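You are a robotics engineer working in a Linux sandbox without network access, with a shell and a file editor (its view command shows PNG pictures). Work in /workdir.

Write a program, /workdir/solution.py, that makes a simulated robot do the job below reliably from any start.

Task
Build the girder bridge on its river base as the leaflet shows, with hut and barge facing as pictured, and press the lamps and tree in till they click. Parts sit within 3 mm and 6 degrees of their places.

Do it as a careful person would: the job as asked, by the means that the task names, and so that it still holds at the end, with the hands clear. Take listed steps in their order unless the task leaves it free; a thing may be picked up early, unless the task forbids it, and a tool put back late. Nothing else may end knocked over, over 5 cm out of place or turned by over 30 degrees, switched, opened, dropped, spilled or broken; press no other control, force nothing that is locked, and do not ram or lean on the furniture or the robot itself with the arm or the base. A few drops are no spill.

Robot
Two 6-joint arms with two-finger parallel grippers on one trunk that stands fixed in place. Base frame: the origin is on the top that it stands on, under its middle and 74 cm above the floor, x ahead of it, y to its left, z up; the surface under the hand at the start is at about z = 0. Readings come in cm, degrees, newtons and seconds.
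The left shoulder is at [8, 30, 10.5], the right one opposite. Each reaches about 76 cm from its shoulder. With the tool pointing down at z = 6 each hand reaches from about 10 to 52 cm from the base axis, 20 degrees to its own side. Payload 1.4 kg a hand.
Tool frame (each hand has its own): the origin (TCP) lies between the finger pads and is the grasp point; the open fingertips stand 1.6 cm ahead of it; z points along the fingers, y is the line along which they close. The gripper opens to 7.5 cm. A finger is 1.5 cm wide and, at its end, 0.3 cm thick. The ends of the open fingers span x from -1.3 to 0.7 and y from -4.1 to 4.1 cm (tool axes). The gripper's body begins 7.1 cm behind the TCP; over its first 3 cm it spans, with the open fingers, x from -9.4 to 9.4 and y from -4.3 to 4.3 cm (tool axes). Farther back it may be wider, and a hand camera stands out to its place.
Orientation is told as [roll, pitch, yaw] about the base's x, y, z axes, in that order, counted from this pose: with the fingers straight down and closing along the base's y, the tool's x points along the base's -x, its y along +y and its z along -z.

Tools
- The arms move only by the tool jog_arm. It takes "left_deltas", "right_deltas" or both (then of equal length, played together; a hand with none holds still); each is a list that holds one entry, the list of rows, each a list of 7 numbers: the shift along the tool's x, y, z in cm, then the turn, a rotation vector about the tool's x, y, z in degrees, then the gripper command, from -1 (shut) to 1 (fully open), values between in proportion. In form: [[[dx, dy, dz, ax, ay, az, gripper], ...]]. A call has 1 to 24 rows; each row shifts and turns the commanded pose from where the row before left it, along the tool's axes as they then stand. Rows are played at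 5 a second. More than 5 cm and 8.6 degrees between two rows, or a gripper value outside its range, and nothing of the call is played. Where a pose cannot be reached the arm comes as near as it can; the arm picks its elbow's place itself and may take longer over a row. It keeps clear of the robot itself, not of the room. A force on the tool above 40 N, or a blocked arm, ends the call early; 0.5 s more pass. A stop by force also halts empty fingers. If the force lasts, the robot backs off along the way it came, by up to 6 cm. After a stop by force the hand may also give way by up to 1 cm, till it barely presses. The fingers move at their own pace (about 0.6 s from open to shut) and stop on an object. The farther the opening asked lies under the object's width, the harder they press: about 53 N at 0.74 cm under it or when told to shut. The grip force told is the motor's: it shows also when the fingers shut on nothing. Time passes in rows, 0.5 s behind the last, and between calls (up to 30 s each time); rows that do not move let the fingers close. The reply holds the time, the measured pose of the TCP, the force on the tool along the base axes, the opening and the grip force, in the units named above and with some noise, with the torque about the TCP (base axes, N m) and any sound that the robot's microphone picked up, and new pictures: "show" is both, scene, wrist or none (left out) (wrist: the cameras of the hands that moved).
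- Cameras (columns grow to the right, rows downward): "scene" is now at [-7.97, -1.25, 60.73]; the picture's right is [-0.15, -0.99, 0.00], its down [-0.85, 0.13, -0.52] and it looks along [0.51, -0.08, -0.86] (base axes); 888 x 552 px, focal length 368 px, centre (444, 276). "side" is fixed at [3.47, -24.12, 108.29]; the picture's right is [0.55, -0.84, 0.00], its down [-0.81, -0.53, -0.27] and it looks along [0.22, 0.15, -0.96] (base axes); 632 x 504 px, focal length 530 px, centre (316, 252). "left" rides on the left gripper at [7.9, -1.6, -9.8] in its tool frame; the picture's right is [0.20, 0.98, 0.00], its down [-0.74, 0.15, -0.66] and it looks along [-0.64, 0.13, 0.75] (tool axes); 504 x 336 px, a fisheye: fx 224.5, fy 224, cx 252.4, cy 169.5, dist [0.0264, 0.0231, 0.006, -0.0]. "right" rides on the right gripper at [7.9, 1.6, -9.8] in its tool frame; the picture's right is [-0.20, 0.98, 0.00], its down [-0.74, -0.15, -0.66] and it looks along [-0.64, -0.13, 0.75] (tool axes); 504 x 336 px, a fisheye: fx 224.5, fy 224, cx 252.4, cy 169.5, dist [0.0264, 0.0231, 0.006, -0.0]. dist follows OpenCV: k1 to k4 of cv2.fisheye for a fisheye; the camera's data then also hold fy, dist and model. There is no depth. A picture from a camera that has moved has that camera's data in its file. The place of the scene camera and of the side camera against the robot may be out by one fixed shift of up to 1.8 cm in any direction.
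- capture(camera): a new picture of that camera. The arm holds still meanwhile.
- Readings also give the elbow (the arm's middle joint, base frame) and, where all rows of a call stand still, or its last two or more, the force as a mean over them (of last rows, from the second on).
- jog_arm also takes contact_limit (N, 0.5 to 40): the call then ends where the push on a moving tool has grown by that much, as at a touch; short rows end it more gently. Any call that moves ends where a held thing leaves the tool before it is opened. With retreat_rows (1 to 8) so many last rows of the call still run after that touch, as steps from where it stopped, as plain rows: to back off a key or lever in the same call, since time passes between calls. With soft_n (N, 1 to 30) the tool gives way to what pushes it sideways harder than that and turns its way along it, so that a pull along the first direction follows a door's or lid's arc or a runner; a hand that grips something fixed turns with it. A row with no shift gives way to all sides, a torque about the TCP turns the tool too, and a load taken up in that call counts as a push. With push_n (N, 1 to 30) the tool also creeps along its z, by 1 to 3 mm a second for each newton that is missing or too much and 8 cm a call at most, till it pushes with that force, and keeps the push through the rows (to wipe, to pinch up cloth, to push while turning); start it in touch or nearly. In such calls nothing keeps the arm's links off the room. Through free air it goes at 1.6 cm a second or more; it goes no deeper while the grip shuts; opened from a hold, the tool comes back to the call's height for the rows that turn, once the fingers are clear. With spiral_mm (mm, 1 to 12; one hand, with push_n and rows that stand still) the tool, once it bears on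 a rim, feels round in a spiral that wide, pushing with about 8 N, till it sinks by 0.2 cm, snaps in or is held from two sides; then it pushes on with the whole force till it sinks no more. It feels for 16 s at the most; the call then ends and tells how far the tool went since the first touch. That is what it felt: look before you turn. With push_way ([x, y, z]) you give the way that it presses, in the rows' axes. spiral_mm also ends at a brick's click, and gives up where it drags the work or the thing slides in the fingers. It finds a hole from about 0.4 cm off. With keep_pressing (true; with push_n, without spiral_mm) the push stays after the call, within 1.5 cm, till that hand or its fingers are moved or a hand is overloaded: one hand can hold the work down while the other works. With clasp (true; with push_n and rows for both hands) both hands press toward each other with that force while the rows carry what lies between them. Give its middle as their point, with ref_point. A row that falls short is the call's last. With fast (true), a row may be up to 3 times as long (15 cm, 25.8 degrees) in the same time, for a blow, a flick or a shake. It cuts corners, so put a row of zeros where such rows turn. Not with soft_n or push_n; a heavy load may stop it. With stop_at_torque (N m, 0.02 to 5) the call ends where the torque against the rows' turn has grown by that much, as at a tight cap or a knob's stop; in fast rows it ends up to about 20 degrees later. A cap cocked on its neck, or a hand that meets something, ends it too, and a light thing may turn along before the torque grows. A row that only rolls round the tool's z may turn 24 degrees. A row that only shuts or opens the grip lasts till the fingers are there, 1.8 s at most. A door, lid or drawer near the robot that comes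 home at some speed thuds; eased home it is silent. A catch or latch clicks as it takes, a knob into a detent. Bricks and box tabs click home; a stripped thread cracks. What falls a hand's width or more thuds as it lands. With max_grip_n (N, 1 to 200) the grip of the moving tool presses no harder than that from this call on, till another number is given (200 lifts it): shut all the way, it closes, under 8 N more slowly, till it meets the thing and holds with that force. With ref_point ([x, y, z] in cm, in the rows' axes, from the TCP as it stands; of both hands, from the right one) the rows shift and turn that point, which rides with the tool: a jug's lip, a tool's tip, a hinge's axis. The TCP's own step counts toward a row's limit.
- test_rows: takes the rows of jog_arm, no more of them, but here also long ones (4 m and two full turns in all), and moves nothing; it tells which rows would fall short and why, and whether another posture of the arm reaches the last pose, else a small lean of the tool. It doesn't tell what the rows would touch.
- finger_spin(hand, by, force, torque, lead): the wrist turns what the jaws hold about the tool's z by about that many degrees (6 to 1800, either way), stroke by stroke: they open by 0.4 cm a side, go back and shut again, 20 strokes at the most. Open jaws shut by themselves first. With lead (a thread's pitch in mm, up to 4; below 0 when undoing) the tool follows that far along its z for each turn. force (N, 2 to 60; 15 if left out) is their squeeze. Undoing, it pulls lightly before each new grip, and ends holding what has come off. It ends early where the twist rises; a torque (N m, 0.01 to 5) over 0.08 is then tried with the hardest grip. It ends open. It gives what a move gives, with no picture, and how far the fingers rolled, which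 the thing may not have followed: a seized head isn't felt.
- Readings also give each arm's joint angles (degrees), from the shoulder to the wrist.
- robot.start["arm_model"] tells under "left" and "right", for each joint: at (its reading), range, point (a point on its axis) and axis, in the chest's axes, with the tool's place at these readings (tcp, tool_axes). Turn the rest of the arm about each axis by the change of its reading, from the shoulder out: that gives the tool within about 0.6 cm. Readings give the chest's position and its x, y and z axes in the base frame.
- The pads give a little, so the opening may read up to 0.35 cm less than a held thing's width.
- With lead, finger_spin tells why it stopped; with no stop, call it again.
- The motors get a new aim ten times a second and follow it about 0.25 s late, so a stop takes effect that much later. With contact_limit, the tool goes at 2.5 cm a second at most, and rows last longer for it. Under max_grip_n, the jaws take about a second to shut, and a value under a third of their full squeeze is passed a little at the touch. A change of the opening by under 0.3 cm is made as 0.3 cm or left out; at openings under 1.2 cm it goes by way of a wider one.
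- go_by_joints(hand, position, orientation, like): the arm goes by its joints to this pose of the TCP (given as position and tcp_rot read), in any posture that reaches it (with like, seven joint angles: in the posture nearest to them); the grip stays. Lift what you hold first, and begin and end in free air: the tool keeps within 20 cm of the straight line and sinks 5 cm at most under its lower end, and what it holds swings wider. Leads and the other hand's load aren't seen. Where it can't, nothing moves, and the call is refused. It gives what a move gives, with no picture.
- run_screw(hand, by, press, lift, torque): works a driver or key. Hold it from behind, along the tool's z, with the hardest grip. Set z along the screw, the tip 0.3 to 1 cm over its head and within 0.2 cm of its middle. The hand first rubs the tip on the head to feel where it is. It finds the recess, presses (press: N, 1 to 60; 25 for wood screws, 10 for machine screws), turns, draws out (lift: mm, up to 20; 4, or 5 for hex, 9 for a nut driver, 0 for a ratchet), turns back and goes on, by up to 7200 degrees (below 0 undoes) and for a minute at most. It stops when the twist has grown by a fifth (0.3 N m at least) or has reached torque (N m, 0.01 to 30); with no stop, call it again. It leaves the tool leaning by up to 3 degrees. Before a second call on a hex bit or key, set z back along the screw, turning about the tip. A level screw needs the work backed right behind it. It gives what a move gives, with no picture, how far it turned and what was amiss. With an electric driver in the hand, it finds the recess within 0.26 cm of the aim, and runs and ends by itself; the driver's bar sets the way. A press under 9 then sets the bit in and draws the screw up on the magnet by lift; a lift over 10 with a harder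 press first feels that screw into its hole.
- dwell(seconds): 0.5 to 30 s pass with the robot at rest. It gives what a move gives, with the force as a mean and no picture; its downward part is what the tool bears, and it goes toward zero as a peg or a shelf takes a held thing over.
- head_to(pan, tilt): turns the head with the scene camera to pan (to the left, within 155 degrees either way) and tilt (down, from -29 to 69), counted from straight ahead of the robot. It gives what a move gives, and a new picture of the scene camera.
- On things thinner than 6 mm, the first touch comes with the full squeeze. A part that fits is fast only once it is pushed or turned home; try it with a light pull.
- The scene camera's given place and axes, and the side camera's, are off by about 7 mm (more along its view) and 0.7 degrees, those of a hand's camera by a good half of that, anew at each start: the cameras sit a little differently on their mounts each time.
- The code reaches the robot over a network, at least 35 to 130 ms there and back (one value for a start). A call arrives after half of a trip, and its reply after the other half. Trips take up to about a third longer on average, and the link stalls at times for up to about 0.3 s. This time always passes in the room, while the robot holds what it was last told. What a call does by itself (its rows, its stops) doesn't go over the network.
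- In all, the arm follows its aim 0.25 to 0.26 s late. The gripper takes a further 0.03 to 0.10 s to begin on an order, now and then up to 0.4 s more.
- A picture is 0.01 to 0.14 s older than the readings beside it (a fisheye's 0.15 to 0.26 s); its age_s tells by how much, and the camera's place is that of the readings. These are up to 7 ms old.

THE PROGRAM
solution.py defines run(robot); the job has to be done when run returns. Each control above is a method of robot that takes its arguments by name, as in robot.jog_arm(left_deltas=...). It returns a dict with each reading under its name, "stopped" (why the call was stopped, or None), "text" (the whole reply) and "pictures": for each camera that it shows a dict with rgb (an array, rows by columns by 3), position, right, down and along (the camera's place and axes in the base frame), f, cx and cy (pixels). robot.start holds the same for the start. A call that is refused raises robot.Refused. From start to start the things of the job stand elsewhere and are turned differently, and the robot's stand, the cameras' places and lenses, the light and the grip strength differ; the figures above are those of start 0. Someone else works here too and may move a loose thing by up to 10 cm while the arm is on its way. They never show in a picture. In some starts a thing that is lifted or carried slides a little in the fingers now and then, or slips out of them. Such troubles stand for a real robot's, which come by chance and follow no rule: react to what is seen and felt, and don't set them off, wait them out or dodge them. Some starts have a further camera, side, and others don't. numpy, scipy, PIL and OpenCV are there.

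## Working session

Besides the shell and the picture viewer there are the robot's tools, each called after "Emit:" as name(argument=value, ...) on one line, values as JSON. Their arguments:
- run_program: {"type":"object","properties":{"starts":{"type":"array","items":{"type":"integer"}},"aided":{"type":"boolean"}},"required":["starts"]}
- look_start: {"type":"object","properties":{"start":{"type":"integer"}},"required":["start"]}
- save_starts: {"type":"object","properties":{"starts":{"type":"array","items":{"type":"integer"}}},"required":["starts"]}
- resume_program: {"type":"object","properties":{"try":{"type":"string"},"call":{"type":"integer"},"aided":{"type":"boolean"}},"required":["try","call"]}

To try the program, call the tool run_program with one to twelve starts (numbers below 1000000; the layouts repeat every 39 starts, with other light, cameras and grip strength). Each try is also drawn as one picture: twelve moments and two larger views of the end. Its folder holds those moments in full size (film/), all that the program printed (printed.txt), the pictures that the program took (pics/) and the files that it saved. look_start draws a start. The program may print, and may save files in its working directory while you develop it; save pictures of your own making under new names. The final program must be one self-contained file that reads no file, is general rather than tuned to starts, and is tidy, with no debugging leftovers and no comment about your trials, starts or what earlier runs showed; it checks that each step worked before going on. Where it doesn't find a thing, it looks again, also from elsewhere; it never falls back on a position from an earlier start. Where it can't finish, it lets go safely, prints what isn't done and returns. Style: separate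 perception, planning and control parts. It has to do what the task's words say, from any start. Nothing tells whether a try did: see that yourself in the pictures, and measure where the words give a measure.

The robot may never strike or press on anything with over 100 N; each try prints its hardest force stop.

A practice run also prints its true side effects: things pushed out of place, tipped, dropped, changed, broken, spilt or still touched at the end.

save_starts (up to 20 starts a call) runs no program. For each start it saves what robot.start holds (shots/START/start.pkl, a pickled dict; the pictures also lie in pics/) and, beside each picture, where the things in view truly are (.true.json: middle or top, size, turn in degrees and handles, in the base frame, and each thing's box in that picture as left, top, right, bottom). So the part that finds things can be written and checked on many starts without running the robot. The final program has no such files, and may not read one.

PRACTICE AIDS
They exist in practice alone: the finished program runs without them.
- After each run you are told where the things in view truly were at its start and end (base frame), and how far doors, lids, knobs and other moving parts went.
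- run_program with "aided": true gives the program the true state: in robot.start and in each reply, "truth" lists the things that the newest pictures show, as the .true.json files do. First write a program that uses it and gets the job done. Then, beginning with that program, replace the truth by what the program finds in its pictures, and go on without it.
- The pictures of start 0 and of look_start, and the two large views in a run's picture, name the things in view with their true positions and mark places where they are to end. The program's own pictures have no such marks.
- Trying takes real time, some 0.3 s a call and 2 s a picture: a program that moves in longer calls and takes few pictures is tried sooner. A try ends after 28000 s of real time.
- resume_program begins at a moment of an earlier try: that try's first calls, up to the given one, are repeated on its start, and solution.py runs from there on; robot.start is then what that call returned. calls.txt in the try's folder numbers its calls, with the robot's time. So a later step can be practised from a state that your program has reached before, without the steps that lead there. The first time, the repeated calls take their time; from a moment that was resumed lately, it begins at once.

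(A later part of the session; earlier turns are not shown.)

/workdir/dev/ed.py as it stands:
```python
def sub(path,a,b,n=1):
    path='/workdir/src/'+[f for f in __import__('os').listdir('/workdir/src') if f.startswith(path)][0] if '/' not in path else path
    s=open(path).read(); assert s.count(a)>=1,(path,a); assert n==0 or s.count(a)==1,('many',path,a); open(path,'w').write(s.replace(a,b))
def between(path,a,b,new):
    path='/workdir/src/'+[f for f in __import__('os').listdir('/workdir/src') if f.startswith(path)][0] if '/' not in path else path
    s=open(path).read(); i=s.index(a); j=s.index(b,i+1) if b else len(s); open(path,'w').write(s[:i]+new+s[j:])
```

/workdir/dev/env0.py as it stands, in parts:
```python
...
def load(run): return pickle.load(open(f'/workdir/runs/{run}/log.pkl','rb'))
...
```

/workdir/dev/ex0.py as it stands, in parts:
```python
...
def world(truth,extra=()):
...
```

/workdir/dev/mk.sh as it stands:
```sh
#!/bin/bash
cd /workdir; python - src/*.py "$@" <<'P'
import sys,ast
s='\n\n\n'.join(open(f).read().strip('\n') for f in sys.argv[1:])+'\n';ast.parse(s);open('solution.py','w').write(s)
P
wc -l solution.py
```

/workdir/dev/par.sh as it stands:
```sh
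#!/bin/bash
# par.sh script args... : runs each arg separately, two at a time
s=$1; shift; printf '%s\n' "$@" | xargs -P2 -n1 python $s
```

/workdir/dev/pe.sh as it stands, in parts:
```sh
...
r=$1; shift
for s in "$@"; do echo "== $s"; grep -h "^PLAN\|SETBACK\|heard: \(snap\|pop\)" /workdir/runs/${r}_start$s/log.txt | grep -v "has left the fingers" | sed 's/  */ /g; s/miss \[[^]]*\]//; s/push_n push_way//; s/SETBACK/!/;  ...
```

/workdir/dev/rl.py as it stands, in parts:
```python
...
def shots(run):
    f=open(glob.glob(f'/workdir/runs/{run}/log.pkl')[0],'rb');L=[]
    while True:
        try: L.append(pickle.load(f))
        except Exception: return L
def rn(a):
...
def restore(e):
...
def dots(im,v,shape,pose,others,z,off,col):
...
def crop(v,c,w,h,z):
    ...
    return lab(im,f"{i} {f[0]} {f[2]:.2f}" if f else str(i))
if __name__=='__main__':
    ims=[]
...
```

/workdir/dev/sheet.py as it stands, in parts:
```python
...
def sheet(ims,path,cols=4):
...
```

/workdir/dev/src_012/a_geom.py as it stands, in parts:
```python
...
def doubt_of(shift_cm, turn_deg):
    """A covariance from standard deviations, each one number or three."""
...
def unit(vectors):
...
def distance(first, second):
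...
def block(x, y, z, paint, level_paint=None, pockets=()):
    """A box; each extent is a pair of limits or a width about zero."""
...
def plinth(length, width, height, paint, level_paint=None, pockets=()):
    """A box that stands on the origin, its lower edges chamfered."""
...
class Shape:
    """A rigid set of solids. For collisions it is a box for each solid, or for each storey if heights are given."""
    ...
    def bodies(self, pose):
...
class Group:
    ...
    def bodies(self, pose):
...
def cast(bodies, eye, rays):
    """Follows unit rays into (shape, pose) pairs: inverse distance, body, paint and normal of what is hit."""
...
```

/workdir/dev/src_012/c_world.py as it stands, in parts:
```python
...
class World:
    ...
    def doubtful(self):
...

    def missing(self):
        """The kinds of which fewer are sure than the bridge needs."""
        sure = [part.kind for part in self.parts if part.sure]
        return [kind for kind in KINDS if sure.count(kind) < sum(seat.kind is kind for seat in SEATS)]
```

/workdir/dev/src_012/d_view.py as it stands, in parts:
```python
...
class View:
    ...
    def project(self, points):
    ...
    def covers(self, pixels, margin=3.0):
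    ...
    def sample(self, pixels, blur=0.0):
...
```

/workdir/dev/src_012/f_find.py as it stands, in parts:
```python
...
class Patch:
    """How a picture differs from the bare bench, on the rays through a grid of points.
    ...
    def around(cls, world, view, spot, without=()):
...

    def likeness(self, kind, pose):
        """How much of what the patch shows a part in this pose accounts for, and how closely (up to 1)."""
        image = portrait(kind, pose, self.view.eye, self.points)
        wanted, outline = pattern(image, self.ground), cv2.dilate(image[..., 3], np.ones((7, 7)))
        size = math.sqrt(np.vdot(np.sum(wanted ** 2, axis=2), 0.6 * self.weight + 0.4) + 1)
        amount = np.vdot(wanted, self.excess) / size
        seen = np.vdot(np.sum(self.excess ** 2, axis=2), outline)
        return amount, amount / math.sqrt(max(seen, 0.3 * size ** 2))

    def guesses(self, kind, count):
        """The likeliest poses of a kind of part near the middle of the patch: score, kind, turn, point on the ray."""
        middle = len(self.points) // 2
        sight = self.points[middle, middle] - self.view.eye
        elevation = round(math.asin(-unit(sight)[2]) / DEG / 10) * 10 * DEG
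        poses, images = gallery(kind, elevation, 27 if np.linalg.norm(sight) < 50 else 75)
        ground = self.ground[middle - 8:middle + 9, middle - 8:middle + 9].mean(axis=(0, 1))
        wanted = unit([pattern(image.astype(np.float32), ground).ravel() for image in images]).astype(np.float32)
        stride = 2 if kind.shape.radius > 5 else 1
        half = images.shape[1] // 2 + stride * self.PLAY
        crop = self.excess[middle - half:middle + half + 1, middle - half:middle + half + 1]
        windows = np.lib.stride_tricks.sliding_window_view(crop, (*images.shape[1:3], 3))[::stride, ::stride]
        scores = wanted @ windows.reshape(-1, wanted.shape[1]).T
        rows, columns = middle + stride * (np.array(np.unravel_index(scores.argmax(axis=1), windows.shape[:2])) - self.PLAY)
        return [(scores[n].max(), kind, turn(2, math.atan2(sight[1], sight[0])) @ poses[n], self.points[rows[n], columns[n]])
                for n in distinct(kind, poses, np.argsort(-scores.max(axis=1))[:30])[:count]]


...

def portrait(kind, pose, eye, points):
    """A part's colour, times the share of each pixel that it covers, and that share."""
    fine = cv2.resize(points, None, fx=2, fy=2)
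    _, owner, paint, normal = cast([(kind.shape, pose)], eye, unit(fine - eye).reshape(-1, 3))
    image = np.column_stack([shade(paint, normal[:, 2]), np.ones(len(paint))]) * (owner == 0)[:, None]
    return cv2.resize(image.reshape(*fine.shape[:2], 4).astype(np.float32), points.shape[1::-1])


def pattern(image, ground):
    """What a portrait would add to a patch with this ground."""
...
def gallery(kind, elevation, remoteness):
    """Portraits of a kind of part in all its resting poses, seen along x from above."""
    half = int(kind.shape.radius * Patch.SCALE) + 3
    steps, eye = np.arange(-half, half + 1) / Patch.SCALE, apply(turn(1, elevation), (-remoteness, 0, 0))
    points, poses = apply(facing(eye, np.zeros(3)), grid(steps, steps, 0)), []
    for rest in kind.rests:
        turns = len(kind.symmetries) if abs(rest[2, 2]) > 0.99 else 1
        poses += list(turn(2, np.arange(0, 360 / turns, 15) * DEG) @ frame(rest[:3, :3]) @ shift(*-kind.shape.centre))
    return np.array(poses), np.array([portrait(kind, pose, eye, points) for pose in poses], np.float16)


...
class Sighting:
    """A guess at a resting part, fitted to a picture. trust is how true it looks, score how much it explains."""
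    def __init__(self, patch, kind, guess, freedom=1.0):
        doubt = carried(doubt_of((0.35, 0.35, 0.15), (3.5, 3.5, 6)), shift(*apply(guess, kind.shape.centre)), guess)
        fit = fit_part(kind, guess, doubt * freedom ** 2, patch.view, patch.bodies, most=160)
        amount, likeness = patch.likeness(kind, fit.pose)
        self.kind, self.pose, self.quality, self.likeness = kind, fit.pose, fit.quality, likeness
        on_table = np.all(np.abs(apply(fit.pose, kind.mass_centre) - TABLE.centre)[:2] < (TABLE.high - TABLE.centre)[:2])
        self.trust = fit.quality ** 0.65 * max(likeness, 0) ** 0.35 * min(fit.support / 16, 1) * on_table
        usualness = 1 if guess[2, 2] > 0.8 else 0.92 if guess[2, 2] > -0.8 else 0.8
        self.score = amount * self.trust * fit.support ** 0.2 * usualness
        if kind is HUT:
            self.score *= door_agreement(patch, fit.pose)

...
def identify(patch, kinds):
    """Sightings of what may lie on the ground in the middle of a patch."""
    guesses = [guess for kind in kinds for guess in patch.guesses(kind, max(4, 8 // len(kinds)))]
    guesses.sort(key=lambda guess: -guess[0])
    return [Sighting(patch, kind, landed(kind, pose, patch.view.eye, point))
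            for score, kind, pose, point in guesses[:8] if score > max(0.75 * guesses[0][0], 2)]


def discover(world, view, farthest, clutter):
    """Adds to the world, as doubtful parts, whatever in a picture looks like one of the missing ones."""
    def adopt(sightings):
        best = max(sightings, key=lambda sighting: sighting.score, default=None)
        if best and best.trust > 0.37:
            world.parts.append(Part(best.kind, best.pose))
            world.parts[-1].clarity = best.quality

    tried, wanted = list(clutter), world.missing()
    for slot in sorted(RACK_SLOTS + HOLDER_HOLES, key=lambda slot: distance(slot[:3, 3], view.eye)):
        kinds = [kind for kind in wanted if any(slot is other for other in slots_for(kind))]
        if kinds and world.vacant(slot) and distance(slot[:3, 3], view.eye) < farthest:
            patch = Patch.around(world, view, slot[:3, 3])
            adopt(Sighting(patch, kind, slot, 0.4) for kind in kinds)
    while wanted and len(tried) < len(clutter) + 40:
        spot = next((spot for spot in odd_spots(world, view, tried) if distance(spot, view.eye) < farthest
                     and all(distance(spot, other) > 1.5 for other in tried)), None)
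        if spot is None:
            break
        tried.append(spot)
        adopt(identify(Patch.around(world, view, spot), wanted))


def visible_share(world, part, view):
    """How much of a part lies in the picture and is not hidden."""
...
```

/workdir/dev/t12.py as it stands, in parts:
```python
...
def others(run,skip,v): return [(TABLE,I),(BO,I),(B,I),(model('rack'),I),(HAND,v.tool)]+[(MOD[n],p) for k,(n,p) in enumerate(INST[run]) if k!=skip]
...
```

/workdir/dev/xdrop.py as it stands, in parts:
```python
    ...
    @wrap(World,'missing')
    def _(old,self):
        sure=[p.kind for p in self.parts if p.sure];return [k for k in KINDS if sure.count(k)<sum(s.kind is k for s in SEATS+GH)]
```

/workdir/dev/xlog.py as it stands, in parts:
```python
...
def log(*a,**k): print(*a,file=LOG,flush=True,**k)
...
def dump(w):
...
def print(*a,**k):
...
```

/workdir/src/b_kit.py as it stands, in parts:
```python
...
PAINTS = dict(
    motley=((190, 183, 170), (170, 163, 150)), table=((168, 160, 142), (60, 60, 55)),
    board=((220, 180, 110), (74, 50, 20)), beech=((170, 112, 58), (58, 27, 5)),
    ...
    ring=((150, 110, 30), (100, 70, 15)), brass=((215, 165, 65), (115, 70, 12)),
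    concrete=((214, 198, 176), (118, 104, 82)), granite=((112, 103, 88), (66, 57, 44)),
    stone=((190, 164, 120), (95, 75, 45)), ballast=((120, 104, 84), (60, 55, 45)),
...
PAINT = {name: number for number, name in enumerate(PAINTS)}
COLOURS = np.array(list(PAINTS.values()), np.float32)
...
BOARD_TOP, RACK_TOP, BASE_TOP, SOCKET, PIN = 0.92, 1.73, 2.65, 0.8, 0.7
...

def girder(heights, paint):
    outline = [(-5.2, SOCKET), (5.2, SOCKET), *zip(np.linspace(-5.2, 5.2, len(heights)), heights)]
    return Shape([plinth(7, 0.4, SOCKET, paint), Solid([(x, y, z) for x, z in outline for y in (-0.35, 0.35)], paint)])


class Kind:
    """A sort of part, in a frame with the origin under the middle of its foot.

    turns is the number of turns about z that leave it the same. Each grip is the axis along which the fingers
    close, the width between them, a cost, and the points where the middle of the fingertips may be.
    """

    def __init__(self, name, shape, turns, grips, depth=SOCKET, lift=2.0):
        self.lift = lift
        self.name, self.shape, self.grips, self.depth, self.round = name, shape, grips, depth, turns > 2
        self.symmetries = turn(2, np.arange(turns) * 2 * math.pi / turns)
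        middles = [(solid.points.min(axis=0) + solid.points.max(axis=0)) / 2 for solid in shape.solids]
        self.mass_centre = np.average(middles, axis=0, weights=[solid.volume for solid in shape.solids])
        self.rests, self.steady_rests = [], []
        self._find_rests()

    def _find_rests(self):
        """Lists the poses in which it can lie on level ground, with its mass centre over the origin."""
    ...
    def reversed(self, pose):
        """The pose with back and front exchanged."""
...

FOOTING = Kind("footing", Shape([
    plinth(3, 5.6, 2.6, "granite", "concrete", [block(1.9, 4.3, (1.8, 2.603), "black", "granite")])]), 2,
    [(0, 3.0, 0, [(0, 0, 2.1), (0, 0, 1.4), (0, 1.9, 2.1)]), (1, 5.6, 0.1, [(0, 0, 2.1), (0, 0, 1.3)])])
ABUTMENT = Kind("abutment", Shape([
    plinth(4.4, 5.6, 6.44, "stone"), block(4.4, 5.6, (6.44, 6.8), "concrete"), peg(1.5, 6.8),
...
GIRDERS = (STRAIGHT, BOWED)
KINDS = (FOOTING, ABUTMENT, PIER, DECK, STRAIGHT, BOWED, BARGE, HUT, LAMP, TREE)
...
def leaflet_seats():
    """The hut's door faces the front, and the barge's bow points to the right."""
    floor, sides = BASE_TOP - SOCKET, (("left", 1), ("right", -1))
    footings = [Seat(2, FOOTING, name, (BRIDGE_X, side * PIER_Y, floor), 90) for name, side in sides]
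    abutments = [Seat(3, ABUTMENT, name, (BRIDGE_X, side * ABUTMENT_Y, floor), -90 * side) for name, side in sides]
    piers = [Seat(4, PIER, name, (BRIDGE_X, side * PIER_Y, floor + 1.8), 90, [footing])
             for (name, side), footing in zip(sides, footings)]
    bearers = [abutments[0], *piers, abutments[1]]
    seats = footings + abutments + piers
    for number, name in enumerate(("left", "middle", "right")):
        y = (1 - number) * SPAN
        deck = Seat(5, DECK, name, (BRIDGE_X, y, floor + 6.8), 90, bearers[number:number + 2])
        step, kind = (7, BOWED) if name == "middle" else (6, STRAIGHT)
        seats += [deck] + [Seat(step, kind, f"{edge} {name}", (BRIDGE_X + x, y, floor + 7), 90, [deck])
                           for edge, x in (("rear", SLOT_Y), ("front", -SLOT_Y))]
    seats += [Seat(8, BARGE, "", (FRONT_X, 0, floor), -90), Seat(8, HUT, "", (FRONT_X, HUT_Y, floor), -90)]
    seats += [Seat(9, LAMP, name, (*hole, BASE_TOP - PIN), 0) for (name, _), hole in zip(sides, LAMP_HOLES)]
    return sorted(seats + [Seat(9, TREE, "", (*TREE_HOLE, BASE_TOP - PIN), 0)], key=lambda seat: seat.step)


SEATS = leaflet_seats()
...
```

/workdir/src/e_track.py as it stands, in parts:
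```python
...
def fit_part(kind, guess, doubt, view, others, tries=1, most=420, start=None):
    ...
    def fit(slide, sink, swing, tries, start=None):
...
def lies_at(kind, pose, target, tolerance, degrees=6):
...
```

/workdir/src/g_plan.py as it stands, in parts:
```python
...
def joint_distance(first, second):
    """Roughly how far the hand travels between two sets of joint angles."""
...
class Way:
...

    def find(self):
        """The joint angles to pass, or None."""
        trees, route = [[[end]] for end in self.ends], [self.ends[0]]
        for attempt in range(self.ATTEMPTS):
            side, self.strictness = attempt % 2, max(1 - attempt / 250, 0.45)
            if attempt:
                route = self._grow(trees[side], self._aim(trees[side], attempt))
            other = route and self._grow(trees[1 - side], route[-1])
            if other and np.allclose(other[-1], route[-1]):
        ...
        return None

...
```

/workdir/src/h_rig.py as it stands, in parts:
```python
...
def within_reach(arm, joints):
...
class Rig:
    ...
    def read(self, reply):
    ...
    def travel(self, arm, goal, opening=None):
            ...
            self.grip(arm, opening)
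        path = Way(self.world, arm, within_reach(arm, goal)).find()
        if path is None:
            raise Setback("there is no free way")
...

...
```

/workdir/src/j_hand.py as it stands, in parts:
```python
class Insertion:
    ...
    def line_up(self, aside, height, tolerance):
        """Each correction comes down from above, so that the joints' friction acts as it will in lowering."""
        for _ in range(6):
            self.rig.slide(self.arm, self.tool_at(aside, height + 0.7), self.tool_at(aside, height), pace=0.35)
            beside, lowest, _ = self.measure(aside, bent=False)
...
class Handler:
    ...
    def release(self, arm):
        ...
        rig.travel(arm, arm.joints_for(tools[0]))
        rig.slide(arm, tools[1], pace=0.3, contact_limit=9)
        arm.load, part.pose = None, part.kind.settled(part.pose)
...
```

```bash
cd /workdir/dev; cat > rz.py <<'EOF'
"""crops around a kit point: rz.py run:x,y,z:i,j ..."""
from rl import *
ims=[]
for a in sys.argv[1:]:
    r,c,I=a.split(':');L=shots(rn(r));c=np.array(eval(c),float)
    for i in I.split(','):
        w,v=restore(L[int(i)]);z=2 if v.fisheye else 3;im,off=crop(v,v.project(c),240//z,200//z,z)
        for p in w.parts:
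            if distance(p.centre,c)<9: dots(im,v,p.kind.shape,v.kit@p.pose,w.bodies([p]),z,off,(0,255,255) if p.sure else (255,255,0))
        ims.append(lab(cv2.resize(im,(240,200)),r[3:]+':'+i))
sheet(ims,'/workdir/v/a.png',min(5,len(ims)))
EOF
python rz.py 13_99:0,-44,2:0,14,17,39,40,41,62,63,64 13_92:11,-41,2:0,32,37,45,46,47,50,51 13_83:2,-45,2:0,21,55
```

```text
(no output)
```

View /workdir/v/a.png

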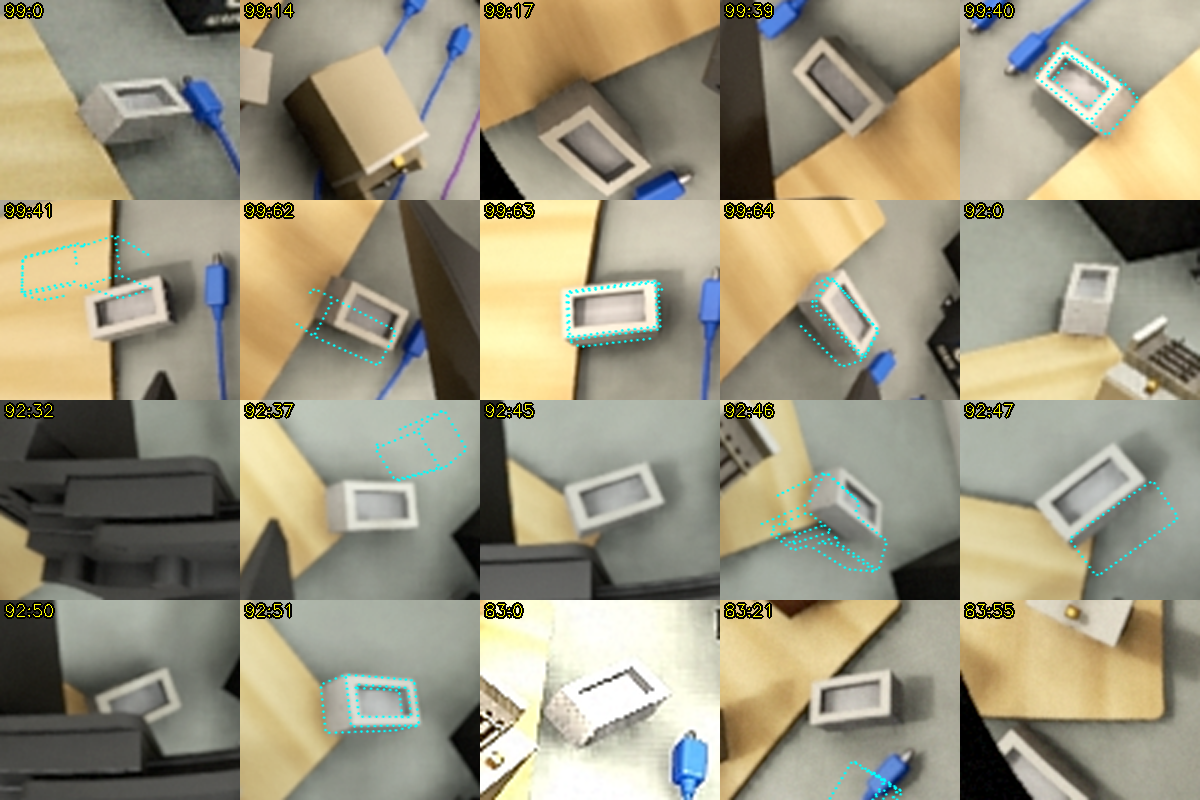

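```bash
cd /workdir/dev; sed -n '1,/^class Patch/p' ../src/f_find.py | grep -v '^$'; grep -A6 "^def shade" ../src/*.py | cut -d- -f2- | head -8; cat > bank.py <<'EOF'
"""survey pictures with the final sure parts as truth"""
from rl import *
def make():
  B=[]
  for d in sorted(glob.glob('/workdir/runs/01[1-9]_start*')):
    t=open(d+'/log.txt').read();n=t[:t.find('\nPLAN')].count('    picture')
    if 'PLAN' not in t: continue
    f=open(d+'/log.pkl','rb');L=[pickle.load(f) for _ in range(n+1)];T=[p for p in L[n]['world']['parts'] if p[2]]
    for i,e in enumerate(L[:n]):
        if 'pose' in e: e['world']['parts']=T;e['name']=d[-11:-8].lstrip('0')+'_'+d.split('start')[1]+':%d'%i;B.append(e)
  pickle.dump(B,open('/tmp/bank.pkl','wb'));print(len(B))
def bank(): return pickle.load(open('/tmp/bank.pkl','rb'))
if __name__=='__main__': make()
EOF
python bank.py; cat > t67.py <<'EOF'
from bank import *
import collections
R=collections.defaultdict(list)
for e in bank():
    w,v=restore(e)
    for p in w.parts:
        if p.kind is FOOTING and (distance(p.centre,v.eye)<36 or not v.fisheye) and visible_share(w,p,v)>.8:
            P=Patch.around(w,v,p.centre,[p]);f=fit_part(p.kind,v.kit@p.pose,doubt_of(.2,2),v,P.bodies,most=160)
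            if f.quality<.4: continue
            _,o,pa,no=cast([(p.kind.shape,f.pose)]+P.bodies,v.eye,unit(P.points-v.eye).reshape(-1,3));px=v.project(P.points);c=v.sample(px).reshape(-1,3);ok=v.covers(px).ravel()
            g=max(('table','board'),key=lambda g:((pa==PAINT[g])&ok).sum());gain=COLOURS[PAINT[g],0]/np.median(c[(pa==PAINT[g])&ok],0)
            for n,m in (('top',pa==PAINT['concrete']),('side',(pa==PAINT['granite'])&(no[:,2]<.5)),('floor',(pa==PAINT['granite'])&(no[:,2]>.5)),('wall',pa==PAINT['black'])):
                m=m&(o==0)&ok
                if m.sum()>12: R[v.fisheye,g,n].append(np.median(c[m],0)*gain)
for k in sorted(R): a=np.array(R[k]);print(*k,len(a),np.median(a,0).round(),np.percentile(a[:,1],[10,30,70,90]).round())
EOF
python t67.py
```

```text
def tones(rgb):
    """Colours as lightness and two tints, on a scale on which brighter or tinted light is a mere offset."""
    return (np.log(np.maximum(rgb, 0) + 40) @ (View.OPPONENT.T * (1, 1.6, 1.6))).astype(np.float32)
def detail(image):
    """A picture in tones without its finest grain and most of its slow changes of lightness, which may be shadows."""
    fine, coarse = (cv2.GaussianBlur(image, (size, size), 0, borderType=cv2.BORDER_CONSTANT) for size in (3, 13))
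    return fine - coarse * np.float32([0.75, 0, 0])
def grid(rows, columns, depth):
    return np.stack(np.broadcast_arrays(rows[:, None], columns, depth), axis=-1).astype(float)
def find_kit(view):
    """The kit's rough pose in the frame of the view's pose, from the colours of river, banks and board; or None."""
    plan, above = grid(np.arange(-20, 10), np.arange(-30, 31), BASE_TOP), 900 * UP
    _, _, paint, normal = cast(BENCH[:3], above, unit(plan - above).reshape(-1, 3))
    wanted = tones(shade(paint, normal[:, 2])).reshape(plan.shape) * np.float32([0.2, 1, 1])
    ground, matches = grid(np.arange(-30, 110), np.arange(-110, 111), BASE_TOP), []
    for yaw in np.arange(-60, 61, 2) * DEG:
        seen = tones(view.sample(view.project(apply(turn(2, yaw), ground)), 1.0)) * np.float32([0.2, 1, 1])
        _, score, _, (column, row) = cv2.minMaxLoc(cv2.matchTemplate(seen, wanted, cv2.TM_CCOEFF_NORMED))
        matches.append((score, turn(2, yaw) @ shift(*ground[row, column] - plan[0, 0])))
    score, pose = max(matches, key=lambda match: match[0])
    return pose if score > 0.5 else None
class Patch:
../src/d_view.py:def shade(paint, upward):
    """The colour that a paint is expected to have on a face of that slope."""
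    light = np.clip(upward, 0, 1)[..., None] ** 0.8
    return COLOURS[paint, 0] * light + COLOURS[paint, 1] * (1 - light)


class Edges:
821
False board floor 60 [99. 91. 75.] [ 60.  86. 134. 172.]
False board side 60 [58. 47. 27.] [ 21.  38.  68. 115.]
False board top 60 [231. 208. 178.] [181. 204. 212. 219.]
False board wall 60 [49. 42. 31.] [14. 30. 52. 82.]
False table floor 46 [195. 179. 171.] [ 88. 161. 195. 212.]
False table side 49 [120. 107.  95.] [ 42.  92. 119. 177.]
False table top 49 [252. 233. 218.] [167. 220. 245. 274.]
False table wall 49 [93. 82. 72.] [ 36.  63. 101. 124.]
True board floor 110 [91. 83. 68.] [ 52.  70.  91. 171.]
True board side 101 [55. 40. 22.] [ 19.  28.  58. 105.]
True board top 110 [222. 202. 177.] [175. 197. 208. 227.]
True board wall 95 [54. 49. 37.] [21. 34. 63. 99.]
True table floor 94 [191. 176. 165.] [ 73. 121. 194. 206.]
True table side 89 [92. 82. 70.] [ 24.  62. 108. 137.]
True table top 94 [248. 227. 205.] [185. 215. 239. 264.]
True table wall 81 [110. 100.  88.] [ 37.  76. 115. 131.]
```

```bash
cd /workdir/dev; sed -i "s/R\[v.fisheye,g,n\].append(np.median(c\[m\],0)\*gain)/R[e['name'].split(':')[0],w.parts.index(p),n].append(np.median(c[m],0)[1]\/np.median(c[(pa==PAINT['concrete'])\&(o==0)\&ok],0)[1])/; s/^for k in sorted(R).*//" t67.py; cat >> t67.py <<'EOF'
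for r in sorted({k[0] for k in R}): print(r,*['f%.2f s%.2f'%(np.median(R[r,i,'floor']),np.median(R[r,i,'side'])) for i in {k[1] for k in R if k[0]==r}],end=' | ')
EOF
python t67.py 2>/dev/null
```

```text
11_41 f0.40 s0.18 f0.81 s0.58 | 11_44 f0.42 s0.17 f0.80 s0.41 | 11_45 f0.38 s0.12 f0.83 s0.51 | 11_49 f0.30 s0.14 f0.67 s0.35 | 11_52 f0.80 s0.50 f0.42 s0.29 | 11_53 f0.41 s0.18 | 11_56 f0.79 s0.44 f0.41 s0.21 | 11_60 f0.34 s0.16 | 12_42 f0.41 s0.18 f0.80 s0.44 | 12_46 f0.82 s0.68 f0.41 s0.22 | 12_48 f0.79 s0.40 f0.44 s0.23 | 12_50 f0.41 s0.17 f0.79 s0.43 | 12_57 f0.32 s0.14 f0.84 s0.43 | 12_80 f0.39 s0.19 f0.82 s0.50 | 12_83 f0.82 s0.40 f0.42 s0.30 | 12_88 f1.52 snan f0.34 s0.15 | 12_92 f0.42 s0.21 f0.82 s0.76 | 12_99 f0.80 s0.57 f0.31 s0.18 | 13_50 f0.37 s0.12 f0.79 s0.43 | 13_56 f0.40 s0.20 f0.82 s0.43 | 13_57 f0.29 s0.08 f0.84 s0.42 | 13_83 f0.83 s0.47 f0.42 s0.29 | 13_92 f0.42 s0.26 f0.80 s0.68 | 13_99 f0.78 s0.50 f0.41 s0.18 | 
```

```bash
cd /workdir/dev; cat > t68.py <<'EOF'
"""finder benchmark: t68.py kinds(prefixes, comma):count"""
from bank import *
import collections,env
names,N=sys.argv[1].split(':');B=bank()
for name in names.split(','):
  g=np.random.default_rng(1);R=collections.defaultdict(list);t=time.time();n=0;bad=[]
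  for i in g.permutation(len(B)):
    e=B[i];w,v=restore(e)
    for p in w.parts:
        if p.kind.name.startswith(name) and (distance(p.centre,v.eye)<40 or not v.fisheye) and visible_share(w,p,v)>.8:
            P=Patch.around(w,v,p.centre+g.normal(0,.8,3),[p]);S=identify(P,KINDS);b=max(S,key=lambda s:s.score,default=None);n+=1
            ok=bool(b and b.kind is p.kind and b.trust>.37 and (lies_at(p.kind,b.pose,v.kit@p.pose,1.6,25) or lies_at(p.kind,p.kind.reversed(b.pose),v.kit@p.pose,1.6,25)))
            T=Sighting(P,p.kind,v.kit@p.pose);R[v.fisheye].append((ok,ok or not b or T.score>b.score,T.trust,T.likeness))
            if not ok: bad.append(e['name'])
    if n>=int(N): break
  print(name,*['%s n%d %s'%('hand' if k else 'head',len(R[k]),np.mean(R[k],0).round(2)) for k in sorted(R)],'%.0fs'%(time.time()-t),flush=True)
EOF
python t68.py foot:120 > /tmp/a.txt & sleep 5; cat > e1.py <<'EOF'
from ed import *
sub('b_','granite=((112, 103, 88), (66, 57, 44)),','granite=((90, 82, 68), (50, 42, 30)),\n    gneiss=((178, 166, 150), (102, 94, 80)),')
sub('b_','table=((168, 160, 142)','table=((154, 147, 129)')
sub('b_','''    close, the width between them, a cost, and the points where the middle of the fingertips may be.
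    """

    def __init__(self, name, shape, turns, grips, depth=SOCKET, lift=2.0):
        self.lift = lift
''','''    close, the width between them, a cost, and the points where the middle of the fingertips may be. other_looks
    are the same shape in other paints.
    """

    def __init__(self, name, shape, turns, grips, depth=SOCKET, lift=2.0, other_looks=()):
        self.lift, self.looks = lift, (shape, *other_looks)
''')
between('b_','FOOTING = Kind(','ABUTMENT = Kind(','''FOOTING = Kind("footing", footing("granite", "black"), 2,
               [(0, 3.0, 0, [(0, 0, 2.1), (0, 0, 1.4), (0, 1.9, 2.1)]), (1, 5.6, 0.1, [(0, 0, 2.1), (0, 0, 1.3)])],
               other_looks=[footing("gneiss", "gneiss")])
''')
sub('b_','def girder(heights, paint):','''def footing(paint, inside):
    return Shape([plinth(3, 5.6, 2.6, paint, "concrete", [block(1.9, 4.3, (1.8, 2.603), inside, paint)])])


def girder(heights, paint):''')
sub('b_','''[footing])
             for (name, side), footing in zip(sides, footings)]''','''[host])
             for (name, side), host in zip(sides, footings)]''')
between('f_','    def likeness(','    def guesses(','''    def likeness(self, shape, pose):
        """How much of what the patch shows a shape in this pose accounts for, and how closely (up to 1)."""
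        image = portrait(shape, pose, self.view.eye, self.points)
        wanted, outline = pattern(image, self.ground), cv2.dilate(image[..., 3], np.ones((7, 7)))
        size = math.sqrt(np.vdot(np.sum(wanted ** 2, axis=2), 0.6 * self.weight + 0.4) + 1)
        amount = np.vdot(wanted, self.excess) / size
        seen = np.vdot(np.sum(self.excess ** 2, axis=2), outline)
        return amount, amount / math.sqrt(max(seen, 0.3 * size ** 2))

''')
sub('f_','def portrait(kind, pose, eye, points):','def portrait(shape, pose, eye, points):')
sub('f_','cast([(kind.shape, pose)], eye, unit(fine','cast([(shape, pose)], eye, unit(fine')
sub('f_','''    return np.array(poses), np.array([portrait(kind, pose, eye, points) for pose in poses], np.float16)
''','''    images = [portrait(look, pose, eye, points) for look in kind.looks for pose in poses]
    return np.array(poses * len(kind.looks)), np.array(images, np.float16)
''')
sub('f_','amount, likeness = patch.likeness(kind, fit.pose)','amount, likeness = max(patch.likeness(look, fit.pose) for look in kind.looks)')
EOF
python e1.py; python t68.py foot:120; wait; cat /tmp/a.txt
```

```text
foot head n38 [0.79 0.84 0.68 0.76] hand n82 [0.78 0.88 0.72 0.78] 103s
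foot head n38 [0.76 0.84 0.66 0.72] hand n82 [0.71 0.84 0.69 0.72] 100s
```

```bash
cd /workdir/dev; python - <<'EOF'
s=open('t68.py').read()
s=s.replace("if not ok: bad.append(e['name'])","""if not ok and len(sys.argv)>2:
                z=2 if v.fisheye else 3;im,off=crop(v,v.project(p.centre),198//z,162//z,z)
                if b: dots(im,v,b.kind.shape,b.pose,P.bodies,z,off,(255,255,0))
                im=cv2.resize(im,(198,162));tx=lambda s:'%s q%.2f l%.2f n%d s%.1f'%(s.kind.name[:3],s.quality,s.likeness,s.support,s.score)
                for y,s in ((12,T),(156,b)):
                    if s: cv2.rectangle(im,(0,y-11),(198,y+4),(0,0,0),-1);cv2.putText(im,tx(s),(2,y),0,.4,(255,255,255),1,cv2.LINE_AA)
                bad.append(im)""")
s+="  if bad: sheet(bad[:30],'/workdir/v/a.png',6)\n"
open('t68.py','w').write(s)
from ed import *
sub('f_','self.kind, self.pose, self.quality, self.likeness = kind, fit.pose, fit.quality, likeness','self.kind, self.pose, self.quality, self.likeness, self.support = kind, fit.pose, fit.quality, likeness, fit.support')
EOF
python t68.py foot:120 v
```

```text
foot head n38 [0.79 0.84 0.68 0.76] hand n82 [0.78 0.88 0.72 0.78] 96s
```

View /workdir/v/a.png

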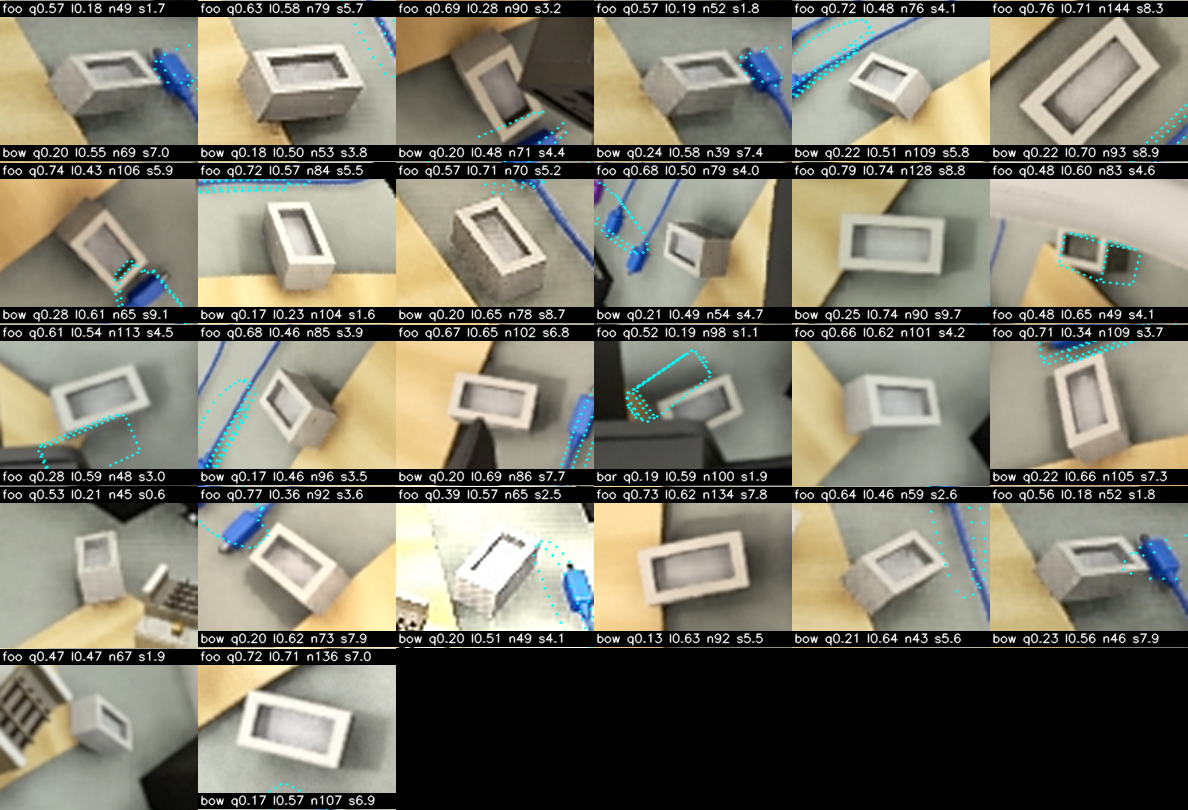

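```bash
cd /workdir/dev; cat > e1.py <<'EOF'
from ed import *
between('c_world','    def missing(self):',None,'''    def missing(self, besides=()):
        """The kinds of which the bridge needs more than the sure parts and some others."""
        found = [part.kind for part in self.parts if part.sure or part in besides]
        return [kind for kind in KINDS if found.count(kind) < sum(seat.kind is kind for seat in SEATS)]
''')
sub('f_','''    while wanted and len(tried)''','''    wanted = world.missing([part for part in world.doubtful() if part.kind in GIRDERS])
    while wanted and len(tried)''')
sub('/workdir/dev/xdrop.py','''    def _(old,self):
        sure=[p.kind for p in self.parts if p.sure]''','''    def _(old,self,b=()):
        sure=[p.kind for p in self.parts if p.sure or p in b]''')
sub('/workdir/dev/t68.py','identify(P,KINDS)','identify(P,[k for k in KINDS if k not in GIRDERS])')
EOF
python e1.py; timeout 570 ./par.sh t68.py foot:120 abut,pier:50 deck,hut:50 barg,tree:50
```

```text
abut head n20 [0.95 1.   0.62 0.81] hand n31 [0.94 1.   0.67 0.83] 39s
pier head n18 [0.72 1.   0.68 0.79] hand n32 [0.94 1.   0.71 0.83] 38s
foot head n38 [0.84 0.92 0.68 0.76] hand n82 [0.84 0.95 0.72 0.78] 86s
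deck head n13 [0.92 1.   0.74 0.89] hand n37 [0.92 1.   0.67 0.87] 42s
barg head n20 [0.95 1.   0.67 0.87] hand n30 [0.97 1.   0.61 0.83] 35s
hut head n18 [1.   1.   0.61 0.81] hand n32 [0.97 1.   0.67 0.88] 40s
tree head n21 [1.   1.   0.77 0.92] hand n29 [1.   1.   0.79 0.89] 41s
```

```bash
cd /workdir/dev; python t68.py foot:120 v; python -c "
import cv2;a=cv2.imread('/workdir/v/a.png');cv2.imwrite('/workdir/v/a.png',a[:486])"
```

```text
foot head n38 [0.84 0.92 0.68 0.76] hand n82 [0.84 0.95 0.72 0.78] 80s
```

View /workdir/v/a.png

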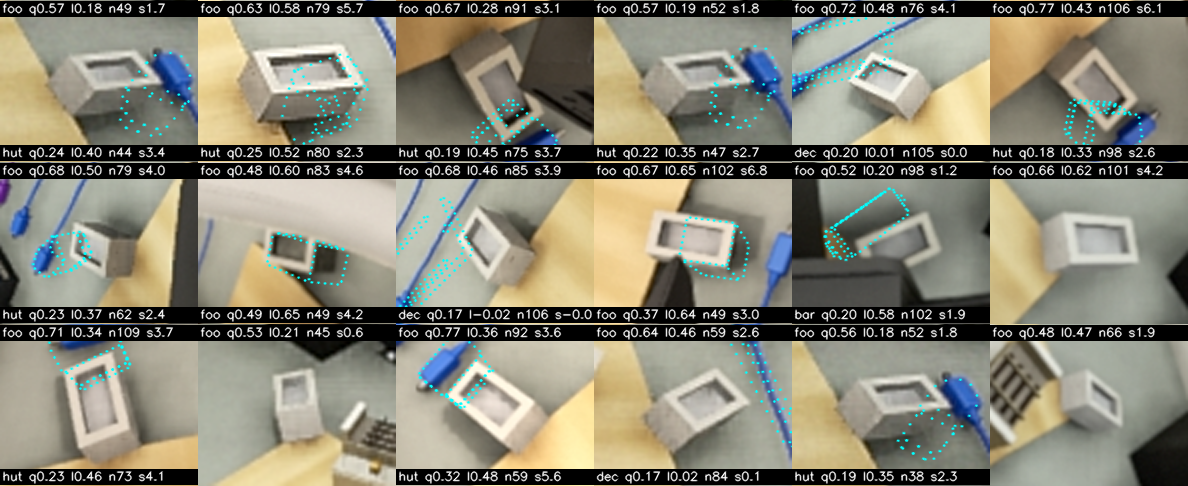

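```bash
cd /workdir/dev; sed 's/\[k for k in KINDS if k not in GIRDERS\]/[p.kind]/' t68.py > t68b.py; python t68b.py foot:120 > /tmp/a.txt & sleep 6; python - <<'EOF'
from ed import *
sub('f_','if score > max(0.75 * guesses[0][0], 2)]','if score > max((0.75 if len(kinds) > 2 else 0.5) * guesses[0][0], 1.4)]')
EOF
python t68b.py foot:120; wait; cat /tmp/a.txt
```

```text
foot head n38 [0.95 1.   0.68 0.76] hand n82 [0.98 0.99 0.72 0.78] 30s
foot head n38 [0.92 1.   0.68 0.76] hand n82 [0.94 0.99 0.72 0.78] 27s
```

```bash
cd /workdir; n=$(grep -n "PLAN tree" runs/012_start99/log.txt | head -1 | cut -d: -f1); sed -n "$n,\$p" runs/012_start99/log.txt | grep "^   [0-9]\|misfit\|SETBACK" | sed 's/  */ /g; s/\(\.[0-9]\)[0-9]/\1/g; s/push_n push_way/P/; s/contact_limit/C/' | cut -c1-100 | sed -n 8,52p
```

```text
 1756.0 l 18 fast miss [-0.3 -2.2 0.2] F [ 1. -0. 1.] gap 2.8
 1761.2 l 23 fast miss [ 3.7 0.1 -0.0] F [ 5. -6. 2.] gap 2.8
 1764.6 l 12 fast miss [-2.4 0.2 -0.6] F [-3. 5. -2.] gap 2.8
 1769.1 l 12 miss [-0.4 -0.4 -0.7] F [ 0. -1. -0.] gap 2.8
 misfit [ 1.3 11.6 11.7] [-1.3 -0.7 11.7 ] [-0.0 -1.2 0. ]
 1772.5 l 6 miss [-0.3 0.3 -0.4] F [ 3. -5. 0.] gap 2.8
 misfit [ 0.9 10.9 10.9] [-0.9 0.1 10.9] [-0.0 -0.1 0. ]
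 1775.8 l 6 miss [ 0.3 -2.0 5.2] F [-0. 0. 3.] gap 2.8
 misfit [2.2 4.6 4.6] [ 1.1 -2.2 4.6] [ 0.3 -0.6 0. ]
 1779.8 l 1 P miss [-0.4 -1.1 -2.3] F [-2. 3. 14.] gap 2.8
 1782.9 l 2 P miss [ 0.4 -2.9 -0.3] F [-3. 5. 18.] gap 2.7
 1785.9 l 2 P miss [ 9.7 -22.2 -1.4] F [-2. 5. 17.] gap 2.7
 1789.0 l 2 P miss [ 0.4 -2.2 -5.4] F [ 0. 0. 26.] gap 2.7
 1791.8 l 1 P miss [ 0.1 0.8 -6.0] F [ 0. -1. 29.] gap 2.7
 1793.9 l 4 miss [ 0.4 -0.7 -3.0] F [-3. 6. 25.] gap 2.7
 1796.0 l 4 miss [ 1.1 -2.4 -4.1] F [ 2. -3. 20.] gap 2.7
 1797.8 l 3 miss [ 0.2 0.0 -3.0] F [-2. 5. 15.] gap 2.7
 1799.4 l 2 miss [ 0.5 -2.3 -2.8] F [ 2. -4. 11.] gap 2.7
 1801.1 l 2 miss [-0.8 1.6 -2.8] F [-2. 2. 9.] gap 2.7
 1802.7 l 2 miss [ 0.9 -0.5 -1.6] F [ 2. -4. 9.] gap 2.7
 1806.0 l 11 miss [ 4. -8.9 4.9 ] F [-0. -1. 8.] gap 2.7
 misfit [13.7 6.9 7.1] [ 6.9 -13.7 7.0] [ 1.4 -2.3 0. ]
 1809.0 l 5 C miss [ -3.8 7.0 -14.8] F [-2. 1. 2.] gap 2.7
 1811.2 l 6 miss [-3.1 5.8 -2.0] F [ 3. -5. 8.] gap 2.7
 misfit [10.3 7.4 7.6] [-5.3 10.3 7.5] [-1.1 2.9 -0. ]
 1814.9 l 8 miss [-4.9 8.0 -4.2] F [ 1. -1. 11.] gap 2.7
 misfit [9.7 7.4 7.5] [-5.0 9.7 7.4] [-0.9 1.4 0. ]
 1818.3 l 8 miss [-4.7 6.5 -4.4] F [-0. 2. 12.] gap 2.7
 misfit [8.8 7.1 7.3] [-4.7 8.8 7.2] [-1.1 2.9 -0. ]
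 1822.1 l 8 miss [-1.6 3.2 -4.3 ] F [-0. 2. 11.] gap 2.7
 misfit [2.7 6.5 6.6] [-2.0 2.7 6.6] [-0.6 1.1 0. ]
 1825.5 l 6 miss [ 0.5 1.0 -4.1] F [ 1. -1. 8.] gap 2.7
 misfit [2.3 6.2 6.3] [0.5 2.3 6.2] [ 0.8 -0.2 0. ]
 1829.2 l 7 miss [ 0.5 0.4 -4.2] F [ 2. -2. 4.] gap 2.7
 misfit [5.8 6.9 7.7] [-0.8 5.7 7.3] [-0.6 10.4 -0. ]
 1832.3 l 4 miss [ 3.1 -4.5 8.5] F [ 1. -1. 6.] gap 2.7
 misfit [3.1 8.2 8.5 ] [ 3.1 -2.5 8.4 ] [-0.1 3.0 -0. ]
 1835.6 l 4 C miss [ -2.3 4.1 -12.3] F [ 0. 0. -1.] gap 2.7
 1837.6 l 5 miss [0.3 0.9 2.3] F [ 1. -1. 1.] gap 2.7
 misfit [ 1.4 12.6 12.6] [-1.4 0.8 12.6] [-0.2 0.1 -0. ]
 1840.5 l 4 miss [-0.4 -0.5 1.2] F [-0. 0. 1.] gap 2.7
 misfit [ 1.6 13.4 13.5 ] [-0.0 -1.6 13.4] [ 0.2 -0.9 0. ]
 1843.8 l 5 miss [-0.3 -0.4 -0.9 ] F [ 0. -1. 1.] gap 2.7
 misfit [ 0.9 10.7 10.7] [-0.9 -0.2 10.7] [-0.1 0.0 -0. ]
 1847.2 l 5 miss [ 0.6 -4.2 7.4] F [-1. 0. 3.] gap 2.7
```

```bash
cd /workdir/dev; cat > e1.py <<'EOF'
from ed import *
sub('h_','''        for _ in range(6):
            force = axes''','''        for _ in range(9):
            force = axes''')
sub('h_','within_reach(arm, goal)).find()','within_reach(arm, goal)).shortest(5 if arm.load else 1)')
sub('g_','''    def find(self):
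        """The joint angles to pass, or None."""
''','''    def shortest(self, searches):
        """The joint angles to pass on the shortest way that so many searches find, or None."""
        paths = itertools.islice(iter(self._search, None), searches)
        return min(paths, key=lambda path: joint_distance(np.array([self.ends[0], *path[:-1]]), path).sum(),
                   default=None)

    def _search(self):
''')
sub('f_','self.kind, self.pose, self.quality, self.likeness, self.support = kind, fit.pose, fit.quality, likeness, fit.support','self.kind, self.pose, self.quality = kind, fit.pose, fit.quality')
EOF
python e1.py; grep -l "\.find()" *.py | xargs sed -i '/Way(/s/\.find()/.shortest(1)/'; (python mock.py 5 > /tmp/a.txt 2>&1 & python mock.py 18 > /tmp/b.txt 2>&1; wait); tail -n 3 /tmp/a.txt /tmp/b.txt | cut -c1-200; grep -h SETBACK ../runs/000_start{5,18}/log.txt | sort | uniq -c
```

```text
==> /tmp/a.txt <==
The bridge is built.
977.7999999999997 162.311507731 [('left lamp', 0.6), ('right lamp', 0.5), ('tree', 0.5)]

==> /tmp/b.txt <==
The bridge is built.
1133.4 170.229429149 [('left lamp', 0.5), ('right lamp', 0.5), ('tree', 0.4)]
      2   SETBACK the pier is not clearly seen in the hand
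```

```bash
cd /workdir; (cat dev/xlog.py; echo "DROP_NAMES=['front left str','rear right str','rear middle bow','barge','hut','tree','middle deck','left pier'];GHOST=[];CAP[:]=[50,3300]"; cat dev/xdrop.py) > /tmp/x.py; dev/mk.sh /tmp/x.py
```

```text
2733 solution.py
```

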